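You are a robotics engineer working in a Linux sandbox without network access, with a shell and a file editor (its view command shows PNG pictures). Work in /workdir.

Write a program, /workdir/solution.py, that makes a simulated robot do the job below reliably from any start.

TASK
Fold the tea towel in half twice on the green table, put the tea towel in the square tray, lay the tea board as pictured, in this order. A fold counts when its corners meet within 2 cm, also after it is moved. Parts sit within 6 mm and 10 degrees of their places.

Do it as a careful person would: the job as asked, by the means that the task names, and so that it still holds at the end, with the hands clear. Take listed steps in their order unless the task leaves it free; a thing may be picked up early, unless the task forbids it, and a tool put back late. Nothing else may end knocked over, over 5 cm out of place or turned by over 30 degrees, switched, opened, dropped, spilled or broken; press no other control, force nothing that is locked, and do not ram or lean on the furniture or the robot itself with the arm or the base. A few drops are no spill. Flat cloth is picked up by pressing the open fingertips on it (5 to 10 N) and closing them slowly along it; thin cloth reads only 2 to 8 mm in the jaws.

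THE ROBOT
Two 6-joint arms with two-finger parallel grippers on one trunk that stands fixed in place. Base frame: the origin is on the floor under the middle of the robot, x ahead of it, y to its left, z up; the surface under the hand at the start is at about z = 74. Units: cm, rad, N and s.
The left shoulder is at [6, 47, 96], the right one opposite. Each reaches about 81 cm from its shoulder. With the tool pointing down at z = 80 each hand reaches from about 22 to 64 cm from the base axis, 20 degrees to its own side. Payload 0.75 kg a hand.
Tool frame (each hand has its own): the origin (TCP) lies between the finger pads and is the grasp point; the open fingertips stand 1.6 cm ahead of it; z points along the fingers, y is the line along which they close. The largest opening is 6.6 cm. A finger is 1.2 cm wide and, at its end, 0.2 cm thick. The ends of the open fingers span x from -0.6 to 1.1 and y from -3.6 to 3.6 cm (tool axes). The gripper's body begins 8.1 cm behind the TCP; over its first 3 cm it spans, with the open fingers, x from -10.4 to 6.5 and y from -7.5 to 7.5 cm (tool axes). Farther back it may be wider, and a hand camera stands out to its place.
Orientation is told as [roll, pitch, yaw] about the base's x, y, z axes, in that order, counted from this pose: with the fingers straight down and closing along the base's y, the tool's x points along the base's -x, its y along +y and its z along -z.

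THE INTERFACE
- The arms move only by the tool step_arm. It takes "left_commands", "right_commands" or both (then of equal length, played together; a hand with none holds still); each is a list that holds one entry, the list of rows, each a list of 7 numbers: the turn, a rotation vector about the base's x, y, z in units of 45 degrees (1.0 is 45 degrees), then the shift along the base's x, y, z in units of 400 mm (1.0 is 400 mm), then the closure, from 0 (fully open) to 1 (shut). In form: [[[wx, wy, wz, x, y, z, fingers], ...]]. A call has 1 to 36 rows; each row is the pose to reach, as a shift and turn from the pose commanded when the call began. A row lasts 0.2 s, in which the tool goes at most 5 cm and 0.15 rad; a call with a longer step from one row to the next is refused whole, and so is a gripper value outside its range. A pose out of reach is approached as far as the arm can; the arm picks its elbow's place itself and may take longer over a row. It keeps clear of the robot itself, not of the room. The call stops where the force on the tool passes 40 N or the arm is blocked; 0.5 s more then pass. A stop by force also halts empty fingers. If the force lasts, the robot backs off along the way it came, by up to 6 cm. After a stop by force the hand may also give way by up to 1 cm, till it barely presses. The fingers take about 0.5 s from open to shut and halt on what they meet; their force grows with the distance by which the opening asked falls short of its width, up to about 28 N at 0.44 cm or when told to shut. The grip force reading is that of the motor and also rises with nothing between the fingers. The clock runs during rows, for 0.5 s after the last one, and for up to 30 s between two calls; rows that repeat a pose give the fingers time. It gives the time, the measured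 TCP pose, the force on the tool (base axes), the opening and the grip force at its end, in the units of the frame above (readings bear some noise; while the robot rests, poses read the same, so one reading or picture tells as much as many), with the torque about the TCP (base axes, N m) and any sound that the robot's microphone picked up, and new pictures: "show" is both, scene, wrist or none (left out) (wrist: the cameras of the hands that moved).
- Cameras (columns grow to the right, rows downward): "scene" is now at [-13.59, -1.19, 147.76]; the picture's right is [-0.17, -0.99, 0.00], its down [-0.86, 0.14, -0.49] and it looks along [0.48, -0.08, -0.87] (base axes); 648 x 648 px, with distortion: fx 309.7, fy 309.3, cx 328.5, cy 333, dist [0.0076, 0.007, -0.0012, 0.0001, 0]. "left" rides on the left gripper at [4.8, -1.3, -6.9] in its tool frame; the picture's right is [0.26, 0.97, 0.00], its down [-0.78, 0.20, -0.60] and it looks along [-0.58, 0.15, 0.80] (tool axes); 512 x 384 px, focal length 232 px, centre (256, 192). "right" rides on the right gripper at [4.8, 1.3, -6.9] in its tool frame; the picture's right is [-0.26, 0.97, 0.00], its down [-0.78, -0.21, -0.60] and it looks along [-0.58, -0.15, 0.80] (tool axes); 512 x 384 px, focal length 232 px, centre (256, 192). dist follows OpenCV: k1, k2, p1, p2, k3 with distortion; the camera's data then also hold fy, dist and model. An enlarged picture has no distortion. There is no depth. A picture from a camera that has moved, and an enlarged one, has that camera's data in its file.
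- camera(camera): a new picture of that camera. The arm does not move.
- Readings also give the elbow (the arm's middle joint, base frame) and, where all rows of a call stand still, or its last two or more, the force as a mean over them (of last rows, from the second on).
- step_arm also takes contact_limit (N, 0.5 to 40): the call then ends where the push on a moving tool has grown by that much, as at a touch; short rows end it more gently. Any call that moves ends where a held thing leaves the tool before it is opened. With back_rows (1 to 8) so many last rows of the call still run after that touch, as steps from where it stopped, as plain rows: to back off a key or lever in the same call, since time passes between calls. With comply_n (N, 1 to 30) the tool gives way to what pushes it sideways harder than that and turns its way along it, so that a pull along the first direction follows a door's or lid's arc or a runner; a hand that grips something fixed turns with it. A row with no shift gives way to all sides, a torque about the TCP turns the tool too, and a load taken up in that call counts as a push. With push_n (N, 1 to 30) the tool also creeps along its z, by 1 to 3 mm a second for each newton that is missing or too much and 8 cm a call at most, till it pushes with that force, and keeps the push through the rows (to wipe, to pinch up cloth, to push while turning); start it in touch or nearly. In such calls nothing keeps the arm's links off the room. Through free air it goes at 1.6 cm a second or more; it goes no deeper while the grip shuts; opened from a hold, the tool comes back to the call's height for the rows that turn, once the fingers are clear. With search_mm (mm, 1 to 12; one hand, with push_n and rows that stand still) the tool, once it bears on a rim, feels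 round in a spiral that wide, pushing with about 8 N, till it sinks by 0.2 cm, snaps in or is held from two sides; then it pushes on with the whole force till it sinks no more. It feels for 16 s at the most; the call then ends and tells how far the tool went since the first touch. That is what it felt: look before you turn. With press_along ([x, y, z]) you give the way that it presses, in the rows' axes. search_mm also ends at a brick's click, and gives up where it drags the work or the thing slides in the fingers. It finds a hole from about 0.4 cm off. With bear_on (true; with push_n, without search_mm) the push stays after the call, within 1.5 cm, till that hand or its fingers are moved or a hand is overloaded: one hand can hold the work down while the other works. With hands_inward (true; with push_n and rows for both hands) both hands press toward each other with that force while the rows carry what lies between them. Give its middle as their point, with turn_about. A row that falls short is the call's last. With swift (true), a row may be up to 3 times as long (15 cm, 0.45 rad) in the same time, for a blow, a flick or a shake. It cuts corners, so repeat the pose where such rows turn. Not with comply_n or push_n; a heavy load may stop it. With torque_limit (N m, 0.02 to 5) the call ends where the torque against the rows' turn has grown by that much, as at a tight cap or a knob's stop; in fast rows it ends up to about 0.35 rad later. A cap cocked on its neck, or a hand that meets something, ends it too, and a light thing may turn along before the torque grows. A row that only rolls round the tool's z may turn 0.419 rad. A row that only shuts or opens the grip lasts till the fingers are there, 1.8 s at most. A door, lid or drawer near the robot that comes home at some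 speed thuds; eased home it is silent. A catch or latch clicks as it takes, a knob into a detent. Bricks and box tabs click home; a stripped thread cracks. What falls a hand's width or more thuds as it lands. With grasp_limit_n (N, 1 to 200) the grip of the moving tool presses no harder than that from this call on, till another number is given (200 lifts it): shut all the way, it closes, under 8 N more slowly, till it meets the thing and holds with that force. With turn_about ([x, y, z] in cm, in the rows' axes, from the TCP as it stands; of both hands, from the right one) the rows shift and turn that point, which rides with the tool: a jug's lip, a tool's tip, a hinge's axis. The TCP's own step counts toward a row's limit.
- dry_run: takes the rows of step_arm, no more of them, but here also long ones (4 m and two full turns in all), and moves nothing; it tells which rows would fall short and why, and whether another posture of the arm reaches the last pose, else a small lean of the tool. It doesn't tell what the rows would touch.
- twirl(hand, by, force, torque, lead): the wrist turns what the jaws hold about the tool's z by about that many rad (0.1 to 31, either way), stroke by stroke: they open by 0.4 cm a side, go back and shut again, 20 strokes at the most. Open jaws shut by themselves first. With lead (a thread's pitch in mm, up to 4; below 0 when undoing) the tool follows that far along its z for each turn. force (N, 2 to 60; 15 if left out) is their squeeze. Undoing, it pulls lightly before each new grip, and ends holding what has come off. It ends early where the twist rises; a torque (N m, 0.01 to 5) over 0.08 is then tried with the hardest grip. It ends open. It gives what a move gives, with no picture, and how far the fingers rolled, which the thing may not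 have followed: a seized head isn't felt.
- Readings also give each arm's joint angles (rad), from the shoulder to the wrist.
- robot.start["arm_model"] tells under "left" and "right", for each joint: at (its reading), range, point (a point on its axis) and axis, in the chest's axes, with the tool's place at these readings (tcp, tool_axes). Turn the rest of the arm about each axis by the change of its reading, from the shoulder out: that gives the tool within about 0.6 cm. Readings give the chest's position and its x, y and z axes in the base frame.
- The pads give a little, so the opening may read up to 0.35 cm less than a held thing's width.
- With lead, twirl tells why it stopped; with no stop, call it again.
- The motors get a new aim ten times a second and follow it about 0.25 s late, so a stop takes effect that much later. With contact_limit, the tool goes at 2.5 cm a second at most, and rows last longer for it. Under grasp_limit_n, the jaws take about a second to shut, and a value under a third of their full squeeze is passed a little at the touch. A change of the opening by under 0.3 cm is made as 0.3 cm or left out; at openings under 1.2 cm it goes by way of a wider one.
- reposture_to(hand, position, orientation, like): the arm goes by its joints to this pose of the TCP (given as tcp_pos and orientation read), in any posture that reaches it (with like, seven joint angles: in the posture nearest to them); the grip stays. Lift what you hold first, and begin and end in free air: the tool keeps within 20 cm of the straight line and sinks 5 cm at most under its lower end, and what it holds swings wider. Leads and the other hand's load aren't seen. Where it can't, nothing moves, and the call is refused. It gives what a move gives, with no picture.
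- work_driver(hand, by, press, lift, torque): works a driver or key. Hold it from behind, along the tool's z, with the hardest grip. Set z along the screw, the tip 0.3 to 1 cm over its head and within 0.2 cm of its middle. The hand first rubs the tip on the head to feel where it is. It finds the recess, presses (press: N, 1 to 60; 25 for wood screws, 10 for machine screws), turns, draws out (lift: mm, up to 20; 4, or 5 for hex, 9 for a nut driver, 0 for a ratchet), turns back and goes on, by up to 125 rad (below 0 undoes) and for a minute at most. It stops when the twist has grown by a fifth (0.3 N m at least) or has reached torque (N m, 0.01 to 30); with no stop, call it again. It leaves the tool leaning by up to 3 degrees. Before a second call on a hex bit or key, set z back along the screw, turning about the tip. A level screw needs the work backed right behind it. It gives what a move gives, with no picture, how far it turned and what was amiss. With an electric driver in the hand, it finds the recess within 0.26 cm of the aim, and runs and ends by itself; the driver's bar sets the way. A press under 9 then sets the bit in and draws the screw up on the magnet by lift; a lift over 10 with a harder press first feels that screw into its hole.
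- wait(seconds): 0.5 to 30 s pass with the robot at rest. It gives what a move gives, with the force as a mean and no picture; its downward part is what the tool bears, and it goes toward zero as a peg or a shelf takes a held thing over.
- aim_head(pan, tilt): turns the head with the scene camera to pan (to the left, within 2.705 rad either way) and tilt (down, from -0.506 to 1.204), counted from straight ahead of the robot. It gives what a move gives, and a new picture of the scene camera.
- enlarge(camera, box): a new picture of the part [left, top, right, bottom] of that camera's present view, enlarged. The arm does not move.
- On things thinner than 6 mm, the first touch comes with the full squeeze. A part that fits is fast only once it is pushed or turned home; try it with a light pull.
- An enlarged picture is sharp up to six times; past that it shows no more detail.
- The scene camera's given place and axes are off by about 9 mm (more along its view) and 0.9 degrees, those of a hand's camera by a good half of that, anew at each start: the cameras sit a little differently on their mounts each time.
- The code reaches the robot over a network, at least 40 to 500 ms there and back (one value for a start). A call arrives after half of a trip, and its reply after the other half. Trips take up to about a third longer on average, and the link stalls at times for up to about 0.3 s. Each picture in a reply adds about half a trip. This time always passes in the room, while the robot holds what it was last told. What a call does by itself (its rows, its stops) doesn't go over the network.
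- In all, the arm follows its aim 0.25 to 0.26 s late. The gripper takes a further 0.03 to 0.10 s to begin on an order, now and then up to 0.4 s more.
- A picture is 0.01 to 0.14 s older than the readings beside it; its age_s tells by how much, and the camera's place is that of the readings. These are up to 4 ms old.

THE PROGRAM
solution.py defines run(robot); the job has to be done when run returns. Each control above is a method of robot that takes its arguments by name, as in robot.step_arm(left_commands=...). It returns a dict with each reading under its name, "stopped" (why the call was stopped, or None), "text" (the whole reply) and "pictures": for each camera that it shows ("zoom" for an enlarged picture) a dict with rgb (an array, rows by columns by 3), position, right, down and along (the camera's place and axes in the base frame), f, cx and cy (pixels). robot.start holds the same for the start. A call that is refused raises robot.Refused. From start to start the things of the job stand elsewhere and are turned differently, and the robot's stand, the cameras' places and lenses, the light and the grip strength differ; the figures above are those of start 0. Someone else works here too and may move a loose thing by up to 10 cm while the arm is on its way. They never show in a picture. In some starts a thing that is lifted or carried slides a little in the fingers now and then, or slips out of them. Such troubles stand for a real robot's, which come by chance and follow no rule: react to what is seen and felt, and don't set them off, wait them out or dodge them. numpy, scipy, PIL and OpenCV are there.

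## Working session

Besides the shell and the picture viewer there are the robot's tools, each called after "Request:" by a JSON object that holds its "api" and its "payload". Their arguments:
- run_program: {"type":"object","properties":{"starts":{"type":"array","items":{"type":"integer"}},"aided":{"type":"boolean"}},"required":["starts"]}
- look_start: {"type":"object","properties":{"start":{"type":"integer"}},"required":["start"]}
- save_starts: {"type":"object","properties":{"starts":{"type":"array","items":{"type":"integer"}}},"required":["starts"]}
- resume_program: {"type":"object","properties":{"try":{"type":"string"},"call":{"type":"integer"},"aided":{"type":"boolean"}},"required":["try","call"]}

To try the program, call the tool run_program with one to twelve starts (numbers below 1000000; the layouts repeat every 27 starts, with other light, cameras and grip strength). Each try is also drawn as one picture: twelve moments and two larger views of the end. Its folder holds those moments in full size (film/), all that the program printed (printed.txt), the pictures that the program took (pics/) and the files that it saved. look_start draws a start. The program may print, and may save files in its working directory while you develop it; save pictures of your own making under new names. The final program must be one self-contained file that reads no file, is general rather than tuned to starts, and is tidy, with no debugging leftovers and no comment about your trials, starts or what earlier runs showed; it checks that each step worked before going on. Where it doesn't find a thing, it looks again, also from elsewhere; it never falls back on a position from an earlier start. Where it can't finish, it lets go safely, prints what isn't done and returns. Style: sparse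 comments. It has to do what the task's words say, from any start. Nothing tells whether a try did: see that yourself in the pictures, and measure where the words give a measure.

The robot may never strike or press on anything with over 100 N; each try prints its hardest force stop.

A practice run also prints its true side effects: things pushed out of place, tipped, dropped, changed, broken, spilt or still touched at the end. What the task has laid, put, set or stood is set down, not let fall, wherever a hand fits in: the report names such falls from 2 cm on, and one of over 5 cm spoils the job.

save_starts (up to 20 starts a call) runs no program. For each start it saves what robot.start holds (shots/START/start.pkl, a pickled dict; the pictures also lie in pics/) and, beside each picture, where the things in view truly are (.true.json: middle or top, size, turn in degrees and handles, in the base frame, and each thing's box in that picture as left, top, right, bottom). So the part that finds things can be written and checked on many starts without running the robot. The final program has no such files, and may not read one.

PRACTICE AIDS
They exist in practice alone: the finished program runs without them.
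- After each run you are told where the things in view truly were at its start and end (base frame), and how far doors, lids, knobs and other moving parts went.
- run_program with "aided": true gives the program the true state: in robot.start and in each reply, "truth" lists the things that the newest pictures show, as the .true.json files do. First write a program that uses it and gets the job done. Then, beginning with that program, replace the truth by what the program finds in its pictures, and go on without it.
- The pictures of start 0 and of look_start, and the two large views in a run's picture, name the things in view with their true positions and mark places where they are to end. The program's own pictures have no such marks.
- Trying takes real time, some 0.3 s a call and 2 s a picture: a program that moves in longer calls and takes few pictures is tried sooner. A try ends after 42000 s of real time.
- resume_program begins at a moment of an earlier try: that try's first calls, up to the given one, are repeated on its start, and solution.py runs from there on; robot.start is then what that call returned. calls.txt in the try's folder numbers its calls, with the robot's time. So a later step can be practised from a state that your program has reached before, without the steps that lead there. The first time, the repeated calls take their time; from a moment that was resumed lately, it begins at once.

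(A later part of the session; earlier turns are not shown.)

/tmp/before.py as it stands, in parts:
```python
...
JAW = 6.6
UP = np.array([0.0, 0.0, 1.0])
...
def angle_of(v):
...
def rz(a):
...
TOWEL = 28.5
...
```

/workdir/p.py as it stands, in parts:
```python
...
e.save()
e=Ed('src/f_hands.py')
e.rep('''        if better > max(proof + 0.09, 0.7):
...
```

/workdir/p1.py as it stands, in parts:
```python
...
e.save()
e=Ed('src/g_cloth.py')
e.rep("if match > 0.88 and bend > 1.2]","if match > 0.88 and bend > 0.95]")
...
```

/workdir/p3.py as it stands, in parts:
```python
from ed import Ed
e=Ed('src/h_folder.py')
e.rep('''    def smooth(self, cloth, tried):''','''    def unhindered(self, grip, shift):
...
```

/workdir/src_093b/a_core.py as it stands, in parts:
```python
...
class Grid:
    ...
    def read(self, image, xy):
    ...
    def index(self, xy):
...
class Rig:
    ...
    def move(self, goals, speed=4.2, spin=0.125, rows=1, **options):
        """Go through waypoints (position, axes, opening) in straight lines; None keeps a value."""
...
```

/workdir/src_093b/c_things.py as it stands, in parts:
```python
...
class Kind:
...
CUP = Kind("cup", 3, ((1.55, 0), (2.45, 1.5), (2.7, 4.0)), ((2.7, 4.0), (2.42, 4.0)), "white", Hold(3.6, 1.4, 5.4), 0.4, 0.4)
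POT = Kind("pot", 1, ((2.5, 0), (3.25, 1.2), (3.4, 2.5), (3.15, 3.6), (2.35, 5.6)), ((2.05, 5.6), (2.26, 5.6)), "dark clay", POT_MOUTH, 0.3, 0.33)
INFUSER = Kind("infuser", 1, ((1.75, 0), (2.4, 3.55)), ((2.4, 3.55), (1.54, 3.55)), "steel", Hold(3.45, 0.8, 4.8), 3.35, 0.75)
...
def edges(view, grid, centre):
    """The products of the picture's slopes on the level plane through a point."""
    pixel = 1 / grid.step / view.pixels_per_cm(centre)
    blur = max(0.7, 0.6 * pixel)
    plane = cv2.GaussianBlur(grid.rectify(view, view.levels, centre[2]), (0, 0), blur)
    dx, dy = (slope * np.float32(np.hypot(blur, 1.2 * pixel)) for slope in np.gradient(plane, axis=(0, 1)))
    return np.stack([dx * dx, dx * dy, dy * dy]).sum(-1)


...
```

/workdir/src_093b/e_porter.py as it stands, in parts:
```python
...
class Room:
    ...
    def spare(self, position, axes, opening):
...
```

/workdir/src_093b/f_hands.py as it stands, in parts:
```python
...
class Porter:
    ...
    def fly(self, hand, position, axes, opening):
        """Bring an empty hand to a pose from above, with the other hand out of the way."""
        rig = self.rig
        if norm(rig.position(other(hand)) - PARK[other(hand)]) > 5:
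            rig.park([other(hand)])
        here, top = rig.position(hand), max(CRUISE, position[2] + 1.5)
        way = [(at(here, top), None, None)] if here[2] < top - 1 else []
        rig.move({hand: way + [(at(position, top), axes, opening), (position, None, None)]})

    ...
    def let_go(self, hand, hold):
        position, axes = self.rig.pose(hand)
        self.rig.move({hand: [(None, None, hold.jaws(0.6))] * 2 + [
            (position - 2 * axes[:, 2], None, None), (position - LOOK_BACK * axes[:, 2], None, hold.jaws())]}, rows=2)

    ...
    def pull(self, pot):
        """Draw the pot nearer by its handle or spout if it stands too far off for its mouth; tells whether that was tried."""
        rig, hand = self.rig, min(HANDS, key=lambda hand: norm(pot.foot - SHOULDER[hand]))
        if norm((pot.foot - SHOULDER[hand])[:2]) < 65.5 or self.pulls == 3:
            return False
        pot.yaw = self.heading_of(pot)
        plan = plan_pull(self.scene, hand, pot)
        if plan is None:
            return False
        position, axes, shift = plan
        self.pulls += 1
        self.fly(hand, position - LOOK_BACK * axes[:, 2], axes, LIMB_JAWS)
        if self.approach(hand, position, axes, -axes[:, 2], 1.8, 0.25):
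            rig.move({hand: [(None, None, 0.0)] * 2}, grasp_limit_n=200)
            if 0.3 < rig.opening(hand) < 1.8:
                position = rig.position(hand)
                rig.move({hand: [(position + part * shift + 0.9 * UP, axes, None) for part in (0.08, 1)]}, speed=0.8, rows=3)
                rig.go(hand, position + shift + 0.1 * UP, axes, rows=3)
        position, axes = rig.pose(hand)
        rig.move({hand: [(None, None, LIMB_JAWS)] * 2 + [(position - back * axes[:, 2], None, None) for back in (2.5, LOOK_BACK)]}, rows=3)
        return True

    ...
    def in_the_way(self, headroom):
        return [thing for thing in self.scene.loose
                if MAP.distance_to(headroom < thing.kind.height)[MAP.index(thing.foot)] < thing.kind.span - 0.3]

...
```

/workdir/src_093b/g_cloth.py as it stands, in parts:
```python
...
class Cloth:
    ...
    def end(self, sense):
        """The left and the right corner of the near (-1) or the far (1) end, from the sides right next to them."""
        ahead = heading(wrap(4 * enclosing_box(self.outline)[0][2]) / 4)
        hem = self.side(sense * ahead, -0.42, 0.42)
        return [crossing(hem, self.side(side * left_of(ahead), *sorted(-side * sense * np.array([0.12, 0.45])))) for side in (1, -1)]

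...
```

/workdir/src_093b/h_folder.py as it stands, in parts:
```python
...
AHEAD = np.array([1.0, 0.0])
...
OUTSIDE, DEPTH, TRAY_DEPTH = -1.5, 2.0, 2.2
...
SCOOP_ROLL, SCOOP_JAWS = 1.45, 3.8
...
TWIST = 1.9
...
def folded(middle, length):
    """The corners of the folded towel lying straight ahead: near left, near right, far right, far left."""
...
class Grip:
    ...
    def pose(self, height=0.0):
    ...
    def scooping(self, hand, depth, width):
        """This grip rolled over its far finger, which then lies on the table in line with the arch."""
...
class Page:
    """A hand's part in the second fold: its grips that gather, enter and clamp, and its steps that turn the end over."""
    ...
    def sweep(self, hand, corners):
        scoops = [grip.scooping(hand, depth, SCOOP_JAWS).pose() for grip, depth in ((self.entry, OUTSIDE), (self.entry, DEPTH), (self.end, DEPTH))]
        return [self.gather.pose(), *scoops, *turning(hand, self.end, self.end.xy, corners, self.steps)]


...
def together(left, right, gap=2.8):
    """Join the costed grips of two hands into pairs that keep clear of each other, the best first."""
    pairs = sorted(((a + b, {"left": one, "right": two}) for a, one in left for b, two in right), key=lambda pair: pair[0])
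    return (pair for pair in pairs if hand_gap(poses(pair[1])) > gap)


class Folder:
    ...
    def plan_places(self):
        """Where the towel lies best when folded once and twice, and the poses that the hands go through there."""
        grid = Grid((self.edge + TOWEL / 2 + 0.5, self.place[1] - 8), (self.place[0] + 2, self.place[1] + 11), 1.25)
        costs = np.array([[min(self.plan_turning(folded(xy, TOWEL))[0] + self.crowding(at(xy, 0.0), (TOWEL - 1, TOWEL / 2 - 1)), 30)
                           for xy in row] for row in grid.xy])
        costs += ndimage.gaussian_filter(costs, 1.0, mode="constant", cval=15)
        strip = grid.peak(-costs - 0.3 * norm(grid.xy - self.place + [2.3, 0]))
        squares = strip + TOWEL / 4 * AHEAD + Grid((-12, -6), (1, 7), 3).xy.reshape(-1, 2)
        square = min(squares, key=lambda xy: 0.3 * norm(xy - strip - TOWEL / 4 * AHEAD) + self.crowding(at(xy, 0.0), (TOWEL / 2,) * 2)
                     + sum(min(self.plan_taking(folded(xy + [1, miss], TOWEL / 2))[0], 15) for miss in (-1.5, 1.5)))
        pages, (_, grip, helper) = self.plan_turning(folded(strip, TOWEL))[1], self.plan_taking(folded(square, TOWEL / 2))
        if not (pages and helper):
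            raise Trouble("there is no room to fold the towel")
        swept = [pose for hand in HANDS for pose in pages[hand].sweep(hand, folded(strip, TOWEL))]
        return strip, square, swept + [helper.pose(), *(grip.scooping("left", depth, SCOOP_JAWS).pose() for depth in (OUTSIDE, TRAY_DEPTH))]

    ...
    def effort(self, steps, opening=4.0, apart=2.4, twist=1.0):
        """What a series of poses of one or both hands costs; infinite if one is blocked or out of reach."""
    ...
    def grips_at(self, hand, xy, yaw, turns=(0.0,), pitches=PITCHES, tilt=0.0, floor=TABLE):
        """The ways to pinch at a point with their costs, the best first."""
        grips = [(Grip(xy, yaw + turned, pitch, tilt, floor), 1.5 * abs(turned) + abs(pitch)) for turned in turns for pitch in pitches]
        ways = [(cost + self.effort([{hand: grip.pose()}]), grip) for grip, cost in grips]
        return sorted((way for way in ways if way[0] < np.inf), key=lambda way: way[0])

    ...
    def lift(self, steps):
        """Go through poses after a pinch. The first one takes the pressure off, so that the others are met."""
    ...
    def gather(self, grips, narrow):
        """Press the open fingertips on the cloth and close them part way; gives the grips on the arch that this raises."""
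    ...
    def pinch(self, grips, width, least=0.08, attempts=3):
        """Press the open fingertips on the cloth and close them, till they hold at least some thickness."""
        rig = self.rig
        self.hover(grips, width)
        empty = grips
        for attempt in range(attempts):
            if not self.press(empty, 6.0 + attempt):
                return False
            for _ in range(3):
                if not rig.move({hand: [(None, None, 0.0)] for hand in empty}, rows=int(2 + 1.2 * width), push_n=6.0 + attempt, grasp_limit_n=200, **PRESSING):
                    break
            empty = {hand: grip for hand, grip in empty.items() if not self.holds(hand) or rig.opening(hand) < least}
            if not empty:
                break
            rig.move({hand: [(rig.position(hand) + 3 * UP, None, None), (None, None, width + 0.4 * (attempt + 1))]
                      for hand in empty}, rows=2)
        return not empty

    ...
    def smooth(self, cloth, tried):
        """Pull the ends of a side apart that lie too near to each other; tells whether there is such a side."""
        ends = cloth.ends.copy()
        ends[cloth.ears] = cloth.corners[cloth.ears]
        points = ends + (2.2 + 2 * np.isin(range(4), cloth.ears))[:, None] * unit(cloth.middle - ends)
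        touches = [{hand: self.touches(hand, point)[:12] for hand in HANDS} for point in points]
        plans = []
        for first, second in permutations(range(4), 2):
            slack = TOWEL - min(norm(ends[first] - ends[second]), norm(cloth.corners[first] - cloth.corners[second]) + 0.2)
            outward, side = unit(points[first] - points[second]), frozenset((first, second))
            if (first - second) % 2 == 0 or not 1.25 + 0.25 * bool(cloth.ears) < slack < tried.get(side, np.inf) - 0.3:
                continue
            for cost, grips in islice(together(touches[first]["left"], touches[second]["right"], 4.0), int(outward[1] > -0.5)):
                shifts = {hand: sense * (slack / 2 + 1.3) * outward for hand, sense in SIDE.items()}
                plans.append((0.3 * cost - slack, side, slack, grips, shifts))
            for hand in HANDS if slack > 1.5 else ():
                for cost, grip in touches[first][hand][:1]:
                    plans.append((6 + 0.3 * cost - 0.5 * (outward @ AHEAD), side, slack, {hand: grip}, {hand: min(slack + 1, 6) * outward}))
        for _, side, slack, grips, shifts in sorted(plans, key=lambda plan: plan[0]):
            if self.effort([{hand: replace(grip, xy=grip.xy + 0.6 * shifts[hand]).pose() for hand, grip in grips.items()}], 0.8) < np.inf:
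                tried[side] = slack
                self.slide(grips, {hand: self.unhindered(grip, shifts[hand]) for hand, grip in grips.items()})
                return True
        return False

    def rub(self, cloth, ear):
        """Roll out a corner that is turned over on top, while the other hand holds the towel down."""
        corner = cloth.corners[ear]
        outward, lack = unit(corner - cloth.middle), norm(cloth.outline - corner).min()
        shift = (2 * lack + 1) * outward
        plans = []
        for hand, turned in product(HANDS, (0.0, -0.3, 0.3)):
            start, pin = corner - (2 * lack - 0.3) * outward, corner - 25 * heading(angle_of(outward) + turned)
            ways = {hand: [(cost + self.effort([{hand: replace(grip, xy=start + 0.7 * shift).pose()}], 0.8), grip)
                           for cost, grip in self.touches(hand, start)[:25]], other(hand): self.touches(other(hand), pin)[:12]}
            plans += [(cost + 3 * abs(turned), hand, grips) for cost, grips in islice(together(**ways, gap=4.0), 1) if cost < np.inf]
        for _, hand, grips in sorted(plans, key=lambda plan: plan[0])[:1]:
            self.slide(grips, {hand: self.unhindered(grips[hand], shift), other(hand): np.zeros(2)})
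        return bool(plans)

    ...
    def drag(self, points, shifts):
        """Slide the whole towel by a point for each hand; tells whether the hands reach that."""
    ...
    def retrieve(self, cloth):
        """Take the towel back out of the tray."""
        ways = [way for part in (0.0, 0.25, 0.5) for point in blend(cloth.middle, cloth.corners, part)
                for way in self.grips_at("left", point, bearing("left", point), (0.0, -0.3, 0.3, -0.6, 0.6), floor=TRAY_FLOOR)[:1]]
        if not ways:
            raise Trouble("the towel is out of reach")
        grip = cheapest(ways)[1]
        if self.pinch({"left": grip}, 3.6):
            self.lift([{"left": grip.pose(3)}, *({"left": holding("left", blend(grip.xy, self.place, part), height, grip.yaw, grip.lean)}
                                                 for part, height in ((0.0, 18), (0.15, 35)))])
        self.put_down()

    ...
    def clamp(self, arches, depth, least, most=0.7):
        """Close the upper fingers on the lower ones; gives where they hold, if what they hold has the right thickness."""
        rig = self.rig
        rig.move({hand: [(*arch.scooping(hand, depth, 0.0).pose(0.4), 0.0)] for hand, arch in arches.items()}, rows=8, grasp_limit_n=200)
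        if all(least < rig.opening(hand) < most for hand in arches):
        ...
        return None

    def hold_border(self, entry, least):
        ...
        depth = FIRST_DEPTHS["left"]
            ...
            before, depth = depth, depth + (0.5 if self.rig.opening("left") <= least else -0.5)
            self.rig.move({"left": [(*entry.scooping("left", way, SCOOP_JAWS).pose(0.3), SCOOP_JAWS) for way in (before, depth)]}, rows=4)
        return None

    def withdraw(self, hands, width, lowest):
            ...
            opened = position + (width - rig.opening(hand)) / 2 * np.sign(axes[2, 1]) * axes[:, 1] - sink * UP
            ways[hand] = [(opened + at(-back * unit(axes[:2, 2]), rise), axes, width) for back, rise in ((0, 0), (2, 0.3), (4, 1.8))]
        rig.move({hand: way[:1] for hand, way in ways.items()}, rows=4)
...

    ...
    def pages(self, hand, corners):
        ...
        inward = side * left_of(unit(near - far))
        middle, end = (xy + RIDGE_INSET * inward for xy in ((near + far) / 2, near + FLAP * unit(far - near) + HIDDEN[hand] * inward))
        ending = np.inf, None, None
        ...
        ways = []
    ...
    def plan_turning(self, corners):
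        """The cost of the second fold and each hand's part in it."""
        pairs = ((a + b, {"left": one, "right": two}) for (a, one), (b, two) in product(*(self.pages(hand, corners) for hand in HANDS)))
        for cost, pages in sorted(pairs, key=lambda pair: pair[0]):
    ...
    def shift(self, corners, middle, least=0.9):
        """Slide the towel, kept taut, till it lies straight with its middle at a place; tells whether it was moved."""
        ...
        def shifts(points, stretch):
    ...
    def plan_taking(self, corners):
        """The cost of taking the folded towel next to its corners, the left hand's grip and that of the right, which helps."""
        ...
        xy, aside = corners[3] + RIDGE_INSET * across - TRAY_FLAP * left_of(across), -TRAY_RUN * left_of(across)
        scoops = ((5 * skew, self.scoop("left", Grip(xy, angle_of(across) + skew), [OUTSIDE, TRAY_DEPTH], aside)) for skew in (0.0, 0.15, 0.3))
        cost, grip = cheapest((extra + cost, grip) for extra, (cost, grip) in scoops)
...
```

```bash
cd /workdir && cat > wrap.py <<'EOF'
import re
def brk(path, line, after, indent):
    L = open(path).read().split("\n")
    s = L[line-1]
    assert len(s) > 132, (path, line, s)
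    assert s.count(after) >= 1, (path, line, after, s)
    k = s.index(after) + len(after)
    L[line-1] = s[:k].rstrip() + "\n" + " " * indent(s) + s[k:].lstrip()
    open(path, "w").write("\n".join(L))
def col(txt):
    return lambda s: s.index(txt) + len(txt)
H = "src/h_folder.py"
jobs = [
 (H, 909, None, None),
 (H, 900, None, None),
 (H, 887, "[OUTSIDE, TRAY_DEPTH], aside)) ", col("scoops = (")),
 (H, 816, None, None),
 (H, 807, "- points ", col("np.stack([")),
 (H, 791, '"right": two}) ', col("pairs = (")),
 (H, 785, None, None),
 (H, 774, "RIDGE_INSET * inward ", col("middle, end = (")),
 (H, 753, "axes, width) ", col("ways[hand] = [")),
 (H, 743, "in (before, depth)]}, ", col("self.rig.move(")),
 (H, 731, "in arches.items()}, ", col("rig.move(")),
 (H, 615, "[{\"left\": grip.pose(3)}, ", col("self.lift([")),
 (H, 533, "hand, grips) ", col("plans += [")),
 (H, 517, None, None),
 (H, 515, "side, slack, ", col("plans.append((")),
 (H, 406, None, None),
 (H, 288, "rows=int(2 + 1.2 * width), ", col("rig.move(")),
 (H, 225, "+ abs(pitch)) ", col("grips = [")),
 (H, 181, None, None),
 (H, 175, "TOWEL / 4 * AHEAD) ", col("square = min(")),
 (H, 141, "SCOOP_JAWS).pose() ", col("scoops = [")),
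 ("src/g_cloth.py", 137, "0.45])))) ", col("return [")),
 ("src/f_hands.py", 244, "LIMB_JAWS)] * 2 ", col("rig.move({hand: ")),
 ("src/c_things.py", 53, "(2.26, 5.6)), ", col("Kind(")),
]
for p, l, a, i in jobs:
    if a: brk(p, l, a, i)
EOF
python wrap.py && awk 'length>132 {print FILENAME":"FNR":\n"$0}' src/*.py; grep -n -A2 'grip.pose(3)},$' src/h_folder.py
```

```text
src/h_folder.py:183:
        return strip, square, swept + [helper.pose(), *(grip.scooping("left", depth, SCOOP_JAWS).pose() for depth in (OUTSIDE, TRAY_DEPTH))]
src/h_folder.py:410:
        return {hand: (position + next((rise for rise in rises if self.room.spare(position + rise * UP, axes, 3.0) > 0.3), 0) * UP, axes)
src/h_folder.py:522:
            if self.effort([{hand: replace(grip, xy=grip.xy + 0.6 * shifts[hand]).pose() for hand, grip in grips.items()}], 0.8) < np.inf:
src/h_folder.py:796:
                ways.append((ending[0] + cost + 6 * skew + 2 * abs(gather.pitch - 0.7) + self.effort([{hand: gather.pose()}], JAW, twist=TWIST),
src/h_folder.py:829:
            if np.all(np.abs(points @ rz(angle_of(along))[:2, :2]) < size - 1.2) and self.drag(centre + points, shifts(points, 0.8 * long)):
src/h_folder.py:914:
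            fit = 1.5 * np.sin(2 * (angle_of(across) + spin - 0.15 - self.scene.tray[2])) ** 4 + 2 * abs(aside) + 0.2 * (18 - stroke) + 0.3 * abs(spin)
src/h_folder.py:923:
        if cost > self.plan_taking(folded(self.square, TOWEL / 2))[0] + 2 * attempt and self.shift(corners, self.square) or not helper:
621:            self.lift([{"left": grip.pose(3)},
622-                       *({"left": holding("left", blend(grip.xy, self.place, part), height, grip.yaw, grip.lean)}
623-                                                 for part, height in ((0.0, 18), (0.15, 35)))])
```

```bash
cd /workdir && cat > wrap2.py <<'EOF'
p = "src/h_folder.py"
s = open(p).read()
def rep(a, b):
    global s
    assert s.count(a) == 1, a
    s = s.replace(a, b)
rep('''swept + [helper.pose(), *(grip.scooping("left", depth, SCOOP_JAWS).pose() for depth in (OUTSIDE, TRAY_DEPTH))]''',
    '''swept + [helper.pose(), *(grip.scooping("left", depth, SCOOP_JAWS).pose()
                                                        for depth in (OUTSIDE, TRAY_DEPTH))]''')
rep('''(position + next((rise for rise in rises if self.room.spare(position + rise * UP, axes, 3.0) > 0.3), 0) * UP, axes)''',
    '''(position + next((rise for rise in rises
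                                        if self.room.spare(position + rise * UP, axes, 3.0) > 0.3), 0) * UP, axes)''')
rep('''xy=grip.xy + 0.6 * shifts[hand]).pose() for hand, grip in grips.items()}], 0.8) < np.inf:''',
    '''xy=grip.xy + 0.6 * shifts[hand]).pose()
                             for hand, grip in grips.items()}], 0.8) < np.inf:''')
rep('''2 * abs(gather.pitch - 0.7) + self.effort([{hand: gather.pose()}], JAW, twist=TWIST),
                             Page(''', '''2 * abs(gather.pitch - 0.7)
                             + self.effort([{hand: gather.pose()}], JAW, twist=TWIST), Page(''')
rep('''if np.all(np.abs(points @ rz(angle_of(along))[:2, :2]) < size - 1.2) and self.drag(centre + points, shifts(points, 0.8 * long)):''',
    '''if (np.all(np.abs(points @ rz(angle_of(along))[:2, :2]) < size - 1.2)
                    and self.drag(centre + points, shifts(points, 0.8 * long))):''')
rep('''fit = 1.5 * np.sin(2 * (angle_of(across) + spin - 0.15 - self.scene.tray[2])) ** 4 + 2 * abs(aside) + 0.2 * (18 - stroke) + 0.3 * abs(spin)''',
    '''fit = (1.5 * np.sin(2 * (angle_of(across) + spin - 0.15 - self.scene.tray[2])) ** 4
                   + 2 * abs(aside) + 0.2 * (18 - stroke) + 0.3 * abs(spin))''')
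rep('''if cost > self.plan_taking(folded(self.square, TOWEL / 2))[0] + 2 * attempt and self.shift(corners, self.square) or not helper:''',
    '''if (cost > self.plan_taking(folded(self.square, TOWEL / 2))[0] + 2 * attempt and self.shift(corners, self.square)
                or not helper):''')
rep('''                                                 for part, height in ((0.0, 18), (0.15, 35)))])''',
    '''                         for part, height in ((0.0, 18), (0.15, 35)))])''')
open(p, "w").write(s)
EOF
python wrap2.py && ./build.sh && python names.py solution.py; python - <<'EOF'
import ast
a=ast.dump(ast.parse(open('/tmp/before.py').read())); b=ast.dump(ast.parse(open('/workdir/solution.py').read()))
print(a==b)
EOF
awk 'length>132' solution.py | wc -l; cp -r src src_094; md5sum solution.py; grep -n "print(\|open(\|truth" solution.py; sed -n 1,175p src/e_porter.py
```

```text
unused defs ['run']
unused globals ['run']
unknown attrs []
True
0
0178cd2eedc2b8332a35dd4c6a5f8428  solution.py
1721:    def is_open(self):
2813:        print(f"Not done: {'; '.join(undone)} ({trouble}).")


# ---------------------------------------------------------------- planning grasps and ways

LEANS = np.radians([0, 10, 20, 30, 38, 45, 50, 55, 60])
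YAWS = np.radians(np.arange(0, 360, 10))
LIMB_JAWS = 2.8


@cache
def gripper_points(opening):
    """Points on the gripper's hull in tool axes, each with how far it lies behind the fingertips."""
    points = [[x, side * (opening / 2 + y), TIP - back] for back in (0, 0.7, 1.4, 2.2, 3.5, 5, 6.5, 8) for side in (1, -1)
              for x in (-0.6 - 0.1 * back, 0, 0.6 + 0.22 * back) for y in (0, 0.3 + 0.33 * back)]
    points += [[x, y, -6.4] for x in (3.0, 6.5) for y in (-2.5, 0, 2.5)]
    points += [[x, y, z] for x in (-3.5, 0, 3.5) for y in (-7.5, -5.2, 5.2, 7.5) for z in (-8.1, -12)]
    points += [[x, y, z] for z, back in ((-8.1, -10.4), (-10.7, -10.4), (-13.3, -12.3), (-16, -12.3))
               for x in np.linspace(back, 6.5, 8) for y in (-3.3, 0, 3.3)]
    points += [[x, y, z] for x in (-5, 0, 5) for y in (-4, 0, 4) for z in (-19, -22.5)]
    return np.array(points), np.minimum(TIP - np.array(points)[:, 2], 9)


class Room:
    """Tells how far the gripper stays from a map of heights."""

    def __init__(self, heights):
        self.levels = TABLE + np.r_[np.arange(0, 10, 0.25), 20]
        self.gaps = np.stack([MAP.distance_to(heights > level + 0.01) for level in self.levels]) - MAP.step / 2

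    def spare(self, position, axes, opening):
        points, back = gripper_points(opening)
        points = position + points @ axes.T
        level = np.searchsorted(self.levels, points[:, 2] + 0.05 - 0.1 * back) - 1
        gaps = self.gaps[(np.maximum(level, 0), *MAP.index(points))]
        return np.where((level < 0) & (back > 2), -1, gaps - 0.08 * back).min()


def grasp_pose(thing, lean, yaw):
    hold, axes = thing.kind.hold(lean), tool(yaw, lean, yaw)
    point = at([0, 0], hold.height + (0.1 if thing.kind is POT else 0.3) * np.sin(lean))
    if hold is POT_WALL:
        side = 1 if np.sin(yaw - thing.yaw) > 0 else -1
        axes = turn(0.36 * side * at(heading(yaw), 0.0)) @ axes
        point = at(2.1 * side * left_of(heading(yaw)) - 0.5 * np.sin(lean) * heading(yaw), hold.height)
    return thing.foot + point + (hold.depth - TIP) * axes[:, 2], axes


def grasp_costs(hand, thing, room):
    """What each grasp costs, by lean and by yaw from the thing's own; infinite if blocked or out of reach."""
    costs = np.full((len(LEANS), len(YAWS)), np.inf)
    distance = norm((thing.foot - SHOULDER[hand])[:2])
    off = np.abs(wrap(thing.yaw + YAWS - bearing(hand, thing.foot)))
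    for row, lean in enumerate(LEANS[:5] if thing.kind is POT else LEANS):
        near_enough = np.hypot(distance - 22 * np.sin(lean) * np.cos(off), 20 * np.sin(lean) * np.sin(off)) < 60
        for column in np.flatnonzero(near_enough & (off < (1.5 if row and distance > 40 else 2.7))):
            position, axes = grasp_pose(thing, lean, thing.yaw + YAWS[column])
            spare = room.spare(position, axes, thing.kind.hold(lean).jaws())
            effort = strain(hand, position, axes) if spare > 0.1 else 1
            if effort < 1:
                costs[row, column] = 1.5 * effort ** 2 + 3 * max(0, 1 - spare) + 0.15 * off[column]
    return costs + LEANS[:, None] * (1.5 if thing.kind in (CUP, INFUSER, LID) else 2.5)


def limb_grasps(hand, pot):
    """Poses that pinch the pot's handle or its spout, each with a cost."""
    limb = at(heading(pot.yaw), 0.0)
    for lean, off, side in product(LEANS[2:], (0.0, -0.25, 0.25, -0.5, 0.5), (1, -1)):
        along = tool(0, lean, bearing(hand, pot.foot) + off)[:, 2]
        facing, normal = unit(at(along, 0.0)) @ limb, np.cross(UP, limb)
        grasps = [(0.0, (4.6 + 0.7 * facing ** 2) * limb + 4.65 * UP, np.cross(limb, along))] if facing < 0.6 else []
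        grasps += [(0.5, 4.1 * UP - 5.15 * limb, normal - (normal @ along) * along)] if facing > 0.7 else []
        for cost, point, closing in grasps:
            closing = side * unit(closing)
            axes = np.c_[np.cross(closing, along), closing, along]
            yield cost + 2 * lean + abs(off) + 2 * (1 - abs(facing)), pot.foot + point + (0.9 - TIP) * along, axes


def plan_pull(scene, hand, pot):
    """The pose and the shift that draw the pot toward a hand's shoulder over free table, or None."""
    heights = scene.heights([pot])
    room, own, gap = Room(heights), Room(np.maximum(body_heights(pot), TABLE)), MAP.distance_to(heights > TABLE)
    spine, radii = pot.foot[:2] + np.outer([-5.2, -3, 0, 3, 5.8], heading(pot.yaw)), np.array([0.7, 1.2, POT.radius, 1.0, 0.8])
    shifts = [-length * heading(bearing(hand, pot.foot) + off) for length in range(4, 15) for off in np.arange(-0.9, 1, 0.3)]
    shifts = [shift for shift in shifts if shrunk(scene.ground, 4.5 / MAP.step)[MAP.index(pot.foot[:2] + shift)]
              and all(np.all(gap[MAP.index(spine + part * shift)] > radii + 1.2 * part) for part in (0.25, 0.5, 0.75, 1))]
    grasps = [(cost + 2 * strain(hand, position, axes, 1.6) ** 2, position, axes) for cost, position, axes in limb_grasps(hand, pot)
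              if own.spare(position, axes, LIMB_JAWS) > 0.1 and strain(hand, position, axes, 1.6) < 1]
    for shift in sorted(shifts, key=lambda shift: max(norm((pot.foot - SHOULDER[hand])[:2] + shift), 61) + 0.1 * norm(shift)):
        for _, position, axes in sorted(grasps, key=lambda grasp: grasp[0]):
            if all(room.spare(position + at(part * shift, 0.0), axes, LIMB_JAWS) > 0.4 for part in (0, 0.33, 0.67, 1)):
                return position, axes, at(shift, 0.0)
    return None


@dataclass
class Plan:
    cost: float
    hand: str
    lean: float
    taking: float   # the hand's yaw from the thing's own, where it is taken and where it is set down
    setting: float


def best_plan(kind, taking, setting):
    """Join the grasp costs of both hands at two places. The pot keeps its yaw in the hand."""
    plans = []
    for hand in HANDS:
        if kind is POT:
            total = taking[hand] + setting[hand]
            row, first = np.unravel_index(np.argmin(total), total.shape)
            last = first
        else:
            total = taking[hand].min(1) + setting[hand].min(1)
            row = np.argmin(total)
            first, last = np.argmin(taking[hand][row]), np.argmin(setting[hand][row])
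        plans.append(Plan(total.min(), hand, LEANS[row], YAWS[first], YAWS[last]))
    return min(plans, key=lambda plan: plan.cost)


def shortest_way(cost, start, end):
    """The cheapest way over the map, smoothed, in steps of about 1 cm."""
    cost = cost[::2, ::2]
    node = np.arange(cost.size).reshape(cost.shape)
    pairs = [(node[:-1], node[1:]), (node[:, :-1], node[:, 1:]), (node[:-1, :-1], node[1:, 1:]),
             (node[:-1, 1:], node[1:, :-1])]
    a, b = (np.concatenate([pair[k].ravel() for pair in pairs]) for k in (0, 1))
    xy = MAP.xy[::2, ::2].reshape(-1, 2)
    graph = coo_matrix((norm(xy[a] - xy[b]) * (cost.flat[a] + cost.flat[b]), (a, b)), shape=(cost.size,) * 2)
    first, last = (np.argmin(norm(xy - point[:2])) for point in (start, end))
    onward = dijkstra(graph, directed=False, indices=last, return_predecessors=True)[1]
    nodes = [first]
    while nodes[-1] != last:
        nodes.append(onward[nodes[-1]])
    way = np.vstack([start[:2], xy[nodes][1:-1], end[:2]])
    straight = np.linspace(way[0], way[-1], len(way))
    way[1:-1] = (straight + ndimage.gaussian_filter1d(way - straight, 1.5, axis=0))[1:-1]
    return way


def carry_route(scene, thing, place, plan):
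    """Waypoints that keep a held thing low, round what stands in the way where that is possible."""
    hand, kind = plan.hand, thing.kind
    heights = scene.heights([thing], towel=6.5).astype(np.float32)
    tall = heights > TABLE + 20
    heights[tall] = TABLE
    radius = norm(MAP.xy - SHOULDER[hand][:2])
    ends = [norm((end.foot - SHOULDER[hand])[:2]) for end in (thing, place)]
    awkward = np.maximum(radius - max(*ends, 55), 0) + np.maximum(min(*ends, 27 + 20 * np.sin(plan.lean)) - radius, 0)
    rise = cv2.dilate(heights, disc((kind.span + 2.4) / MAP.step)) - TABLE
    awkward += 3 * np.maximum(13 - MAP.distance_to(tall), 0) + 2 * ~shrunk(scene.ground, 6)
    way = shortest_way(1 + 0.3 * rise ** 2 + 5 * awkward, thing.foot, place.foot)
    offs = [wrap(end.yaw + yaw - bearing(hand, end.foot)) for end, yaw in ((thing, plan.taking), (place, plan.setting))]
    count = int(max(len(way) / 3.2, abs(offs[1] - offs[0]) / 0.1)) + 2
    way = np.stack([np.interp(np.linspace(0, len(way) - 1, count), np.arange(len(way)), v) for v in way.T], 1)
    padded = cv2.dilate(heights, disc(1.2 / MAP.step))
    body = np.vstack([at(radius * CIRCLE[::4], 0.0) for radius in np.arange(0.1, kind.radius + 0.2, 0.7)])
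    poses, needs = [], []
    for xy, off in zip(way, np.linspace(*offs, count)):
        yaw = bearing(hand, xy) + off
        position, axes = grasp_pose(Thing(kind, at(xy, 0.0), yaw - plan.taking), plan.lean, yaw)
        points = [at(xy, 0.0) + body, position + gripper_points(kind.hold(plan.lean).width)[0] @ axes.T]
        for limb in POT_LIMBS if kind is POT else ():
            points.append(at(xy + limb[:, :1] * heading(yaw - plan.taking), limb[:, 1] - 0.8))
        points = np.vstack(points)
        poses.append((position, axes))
        needs.append(np.max(padded[MAP.index(points)] - points[:, 2]) + 1.7)
    needs = ndimage.maximum_filter1d(needs, 3)
    needs = np.max([need - 2.5 * np.abs(np.arange(count) - k) for k, need in enumerate(needs)], 0)
    return [(position + need * UP, axes, None) for (position, axes), need in zip(poses, needs)]
```

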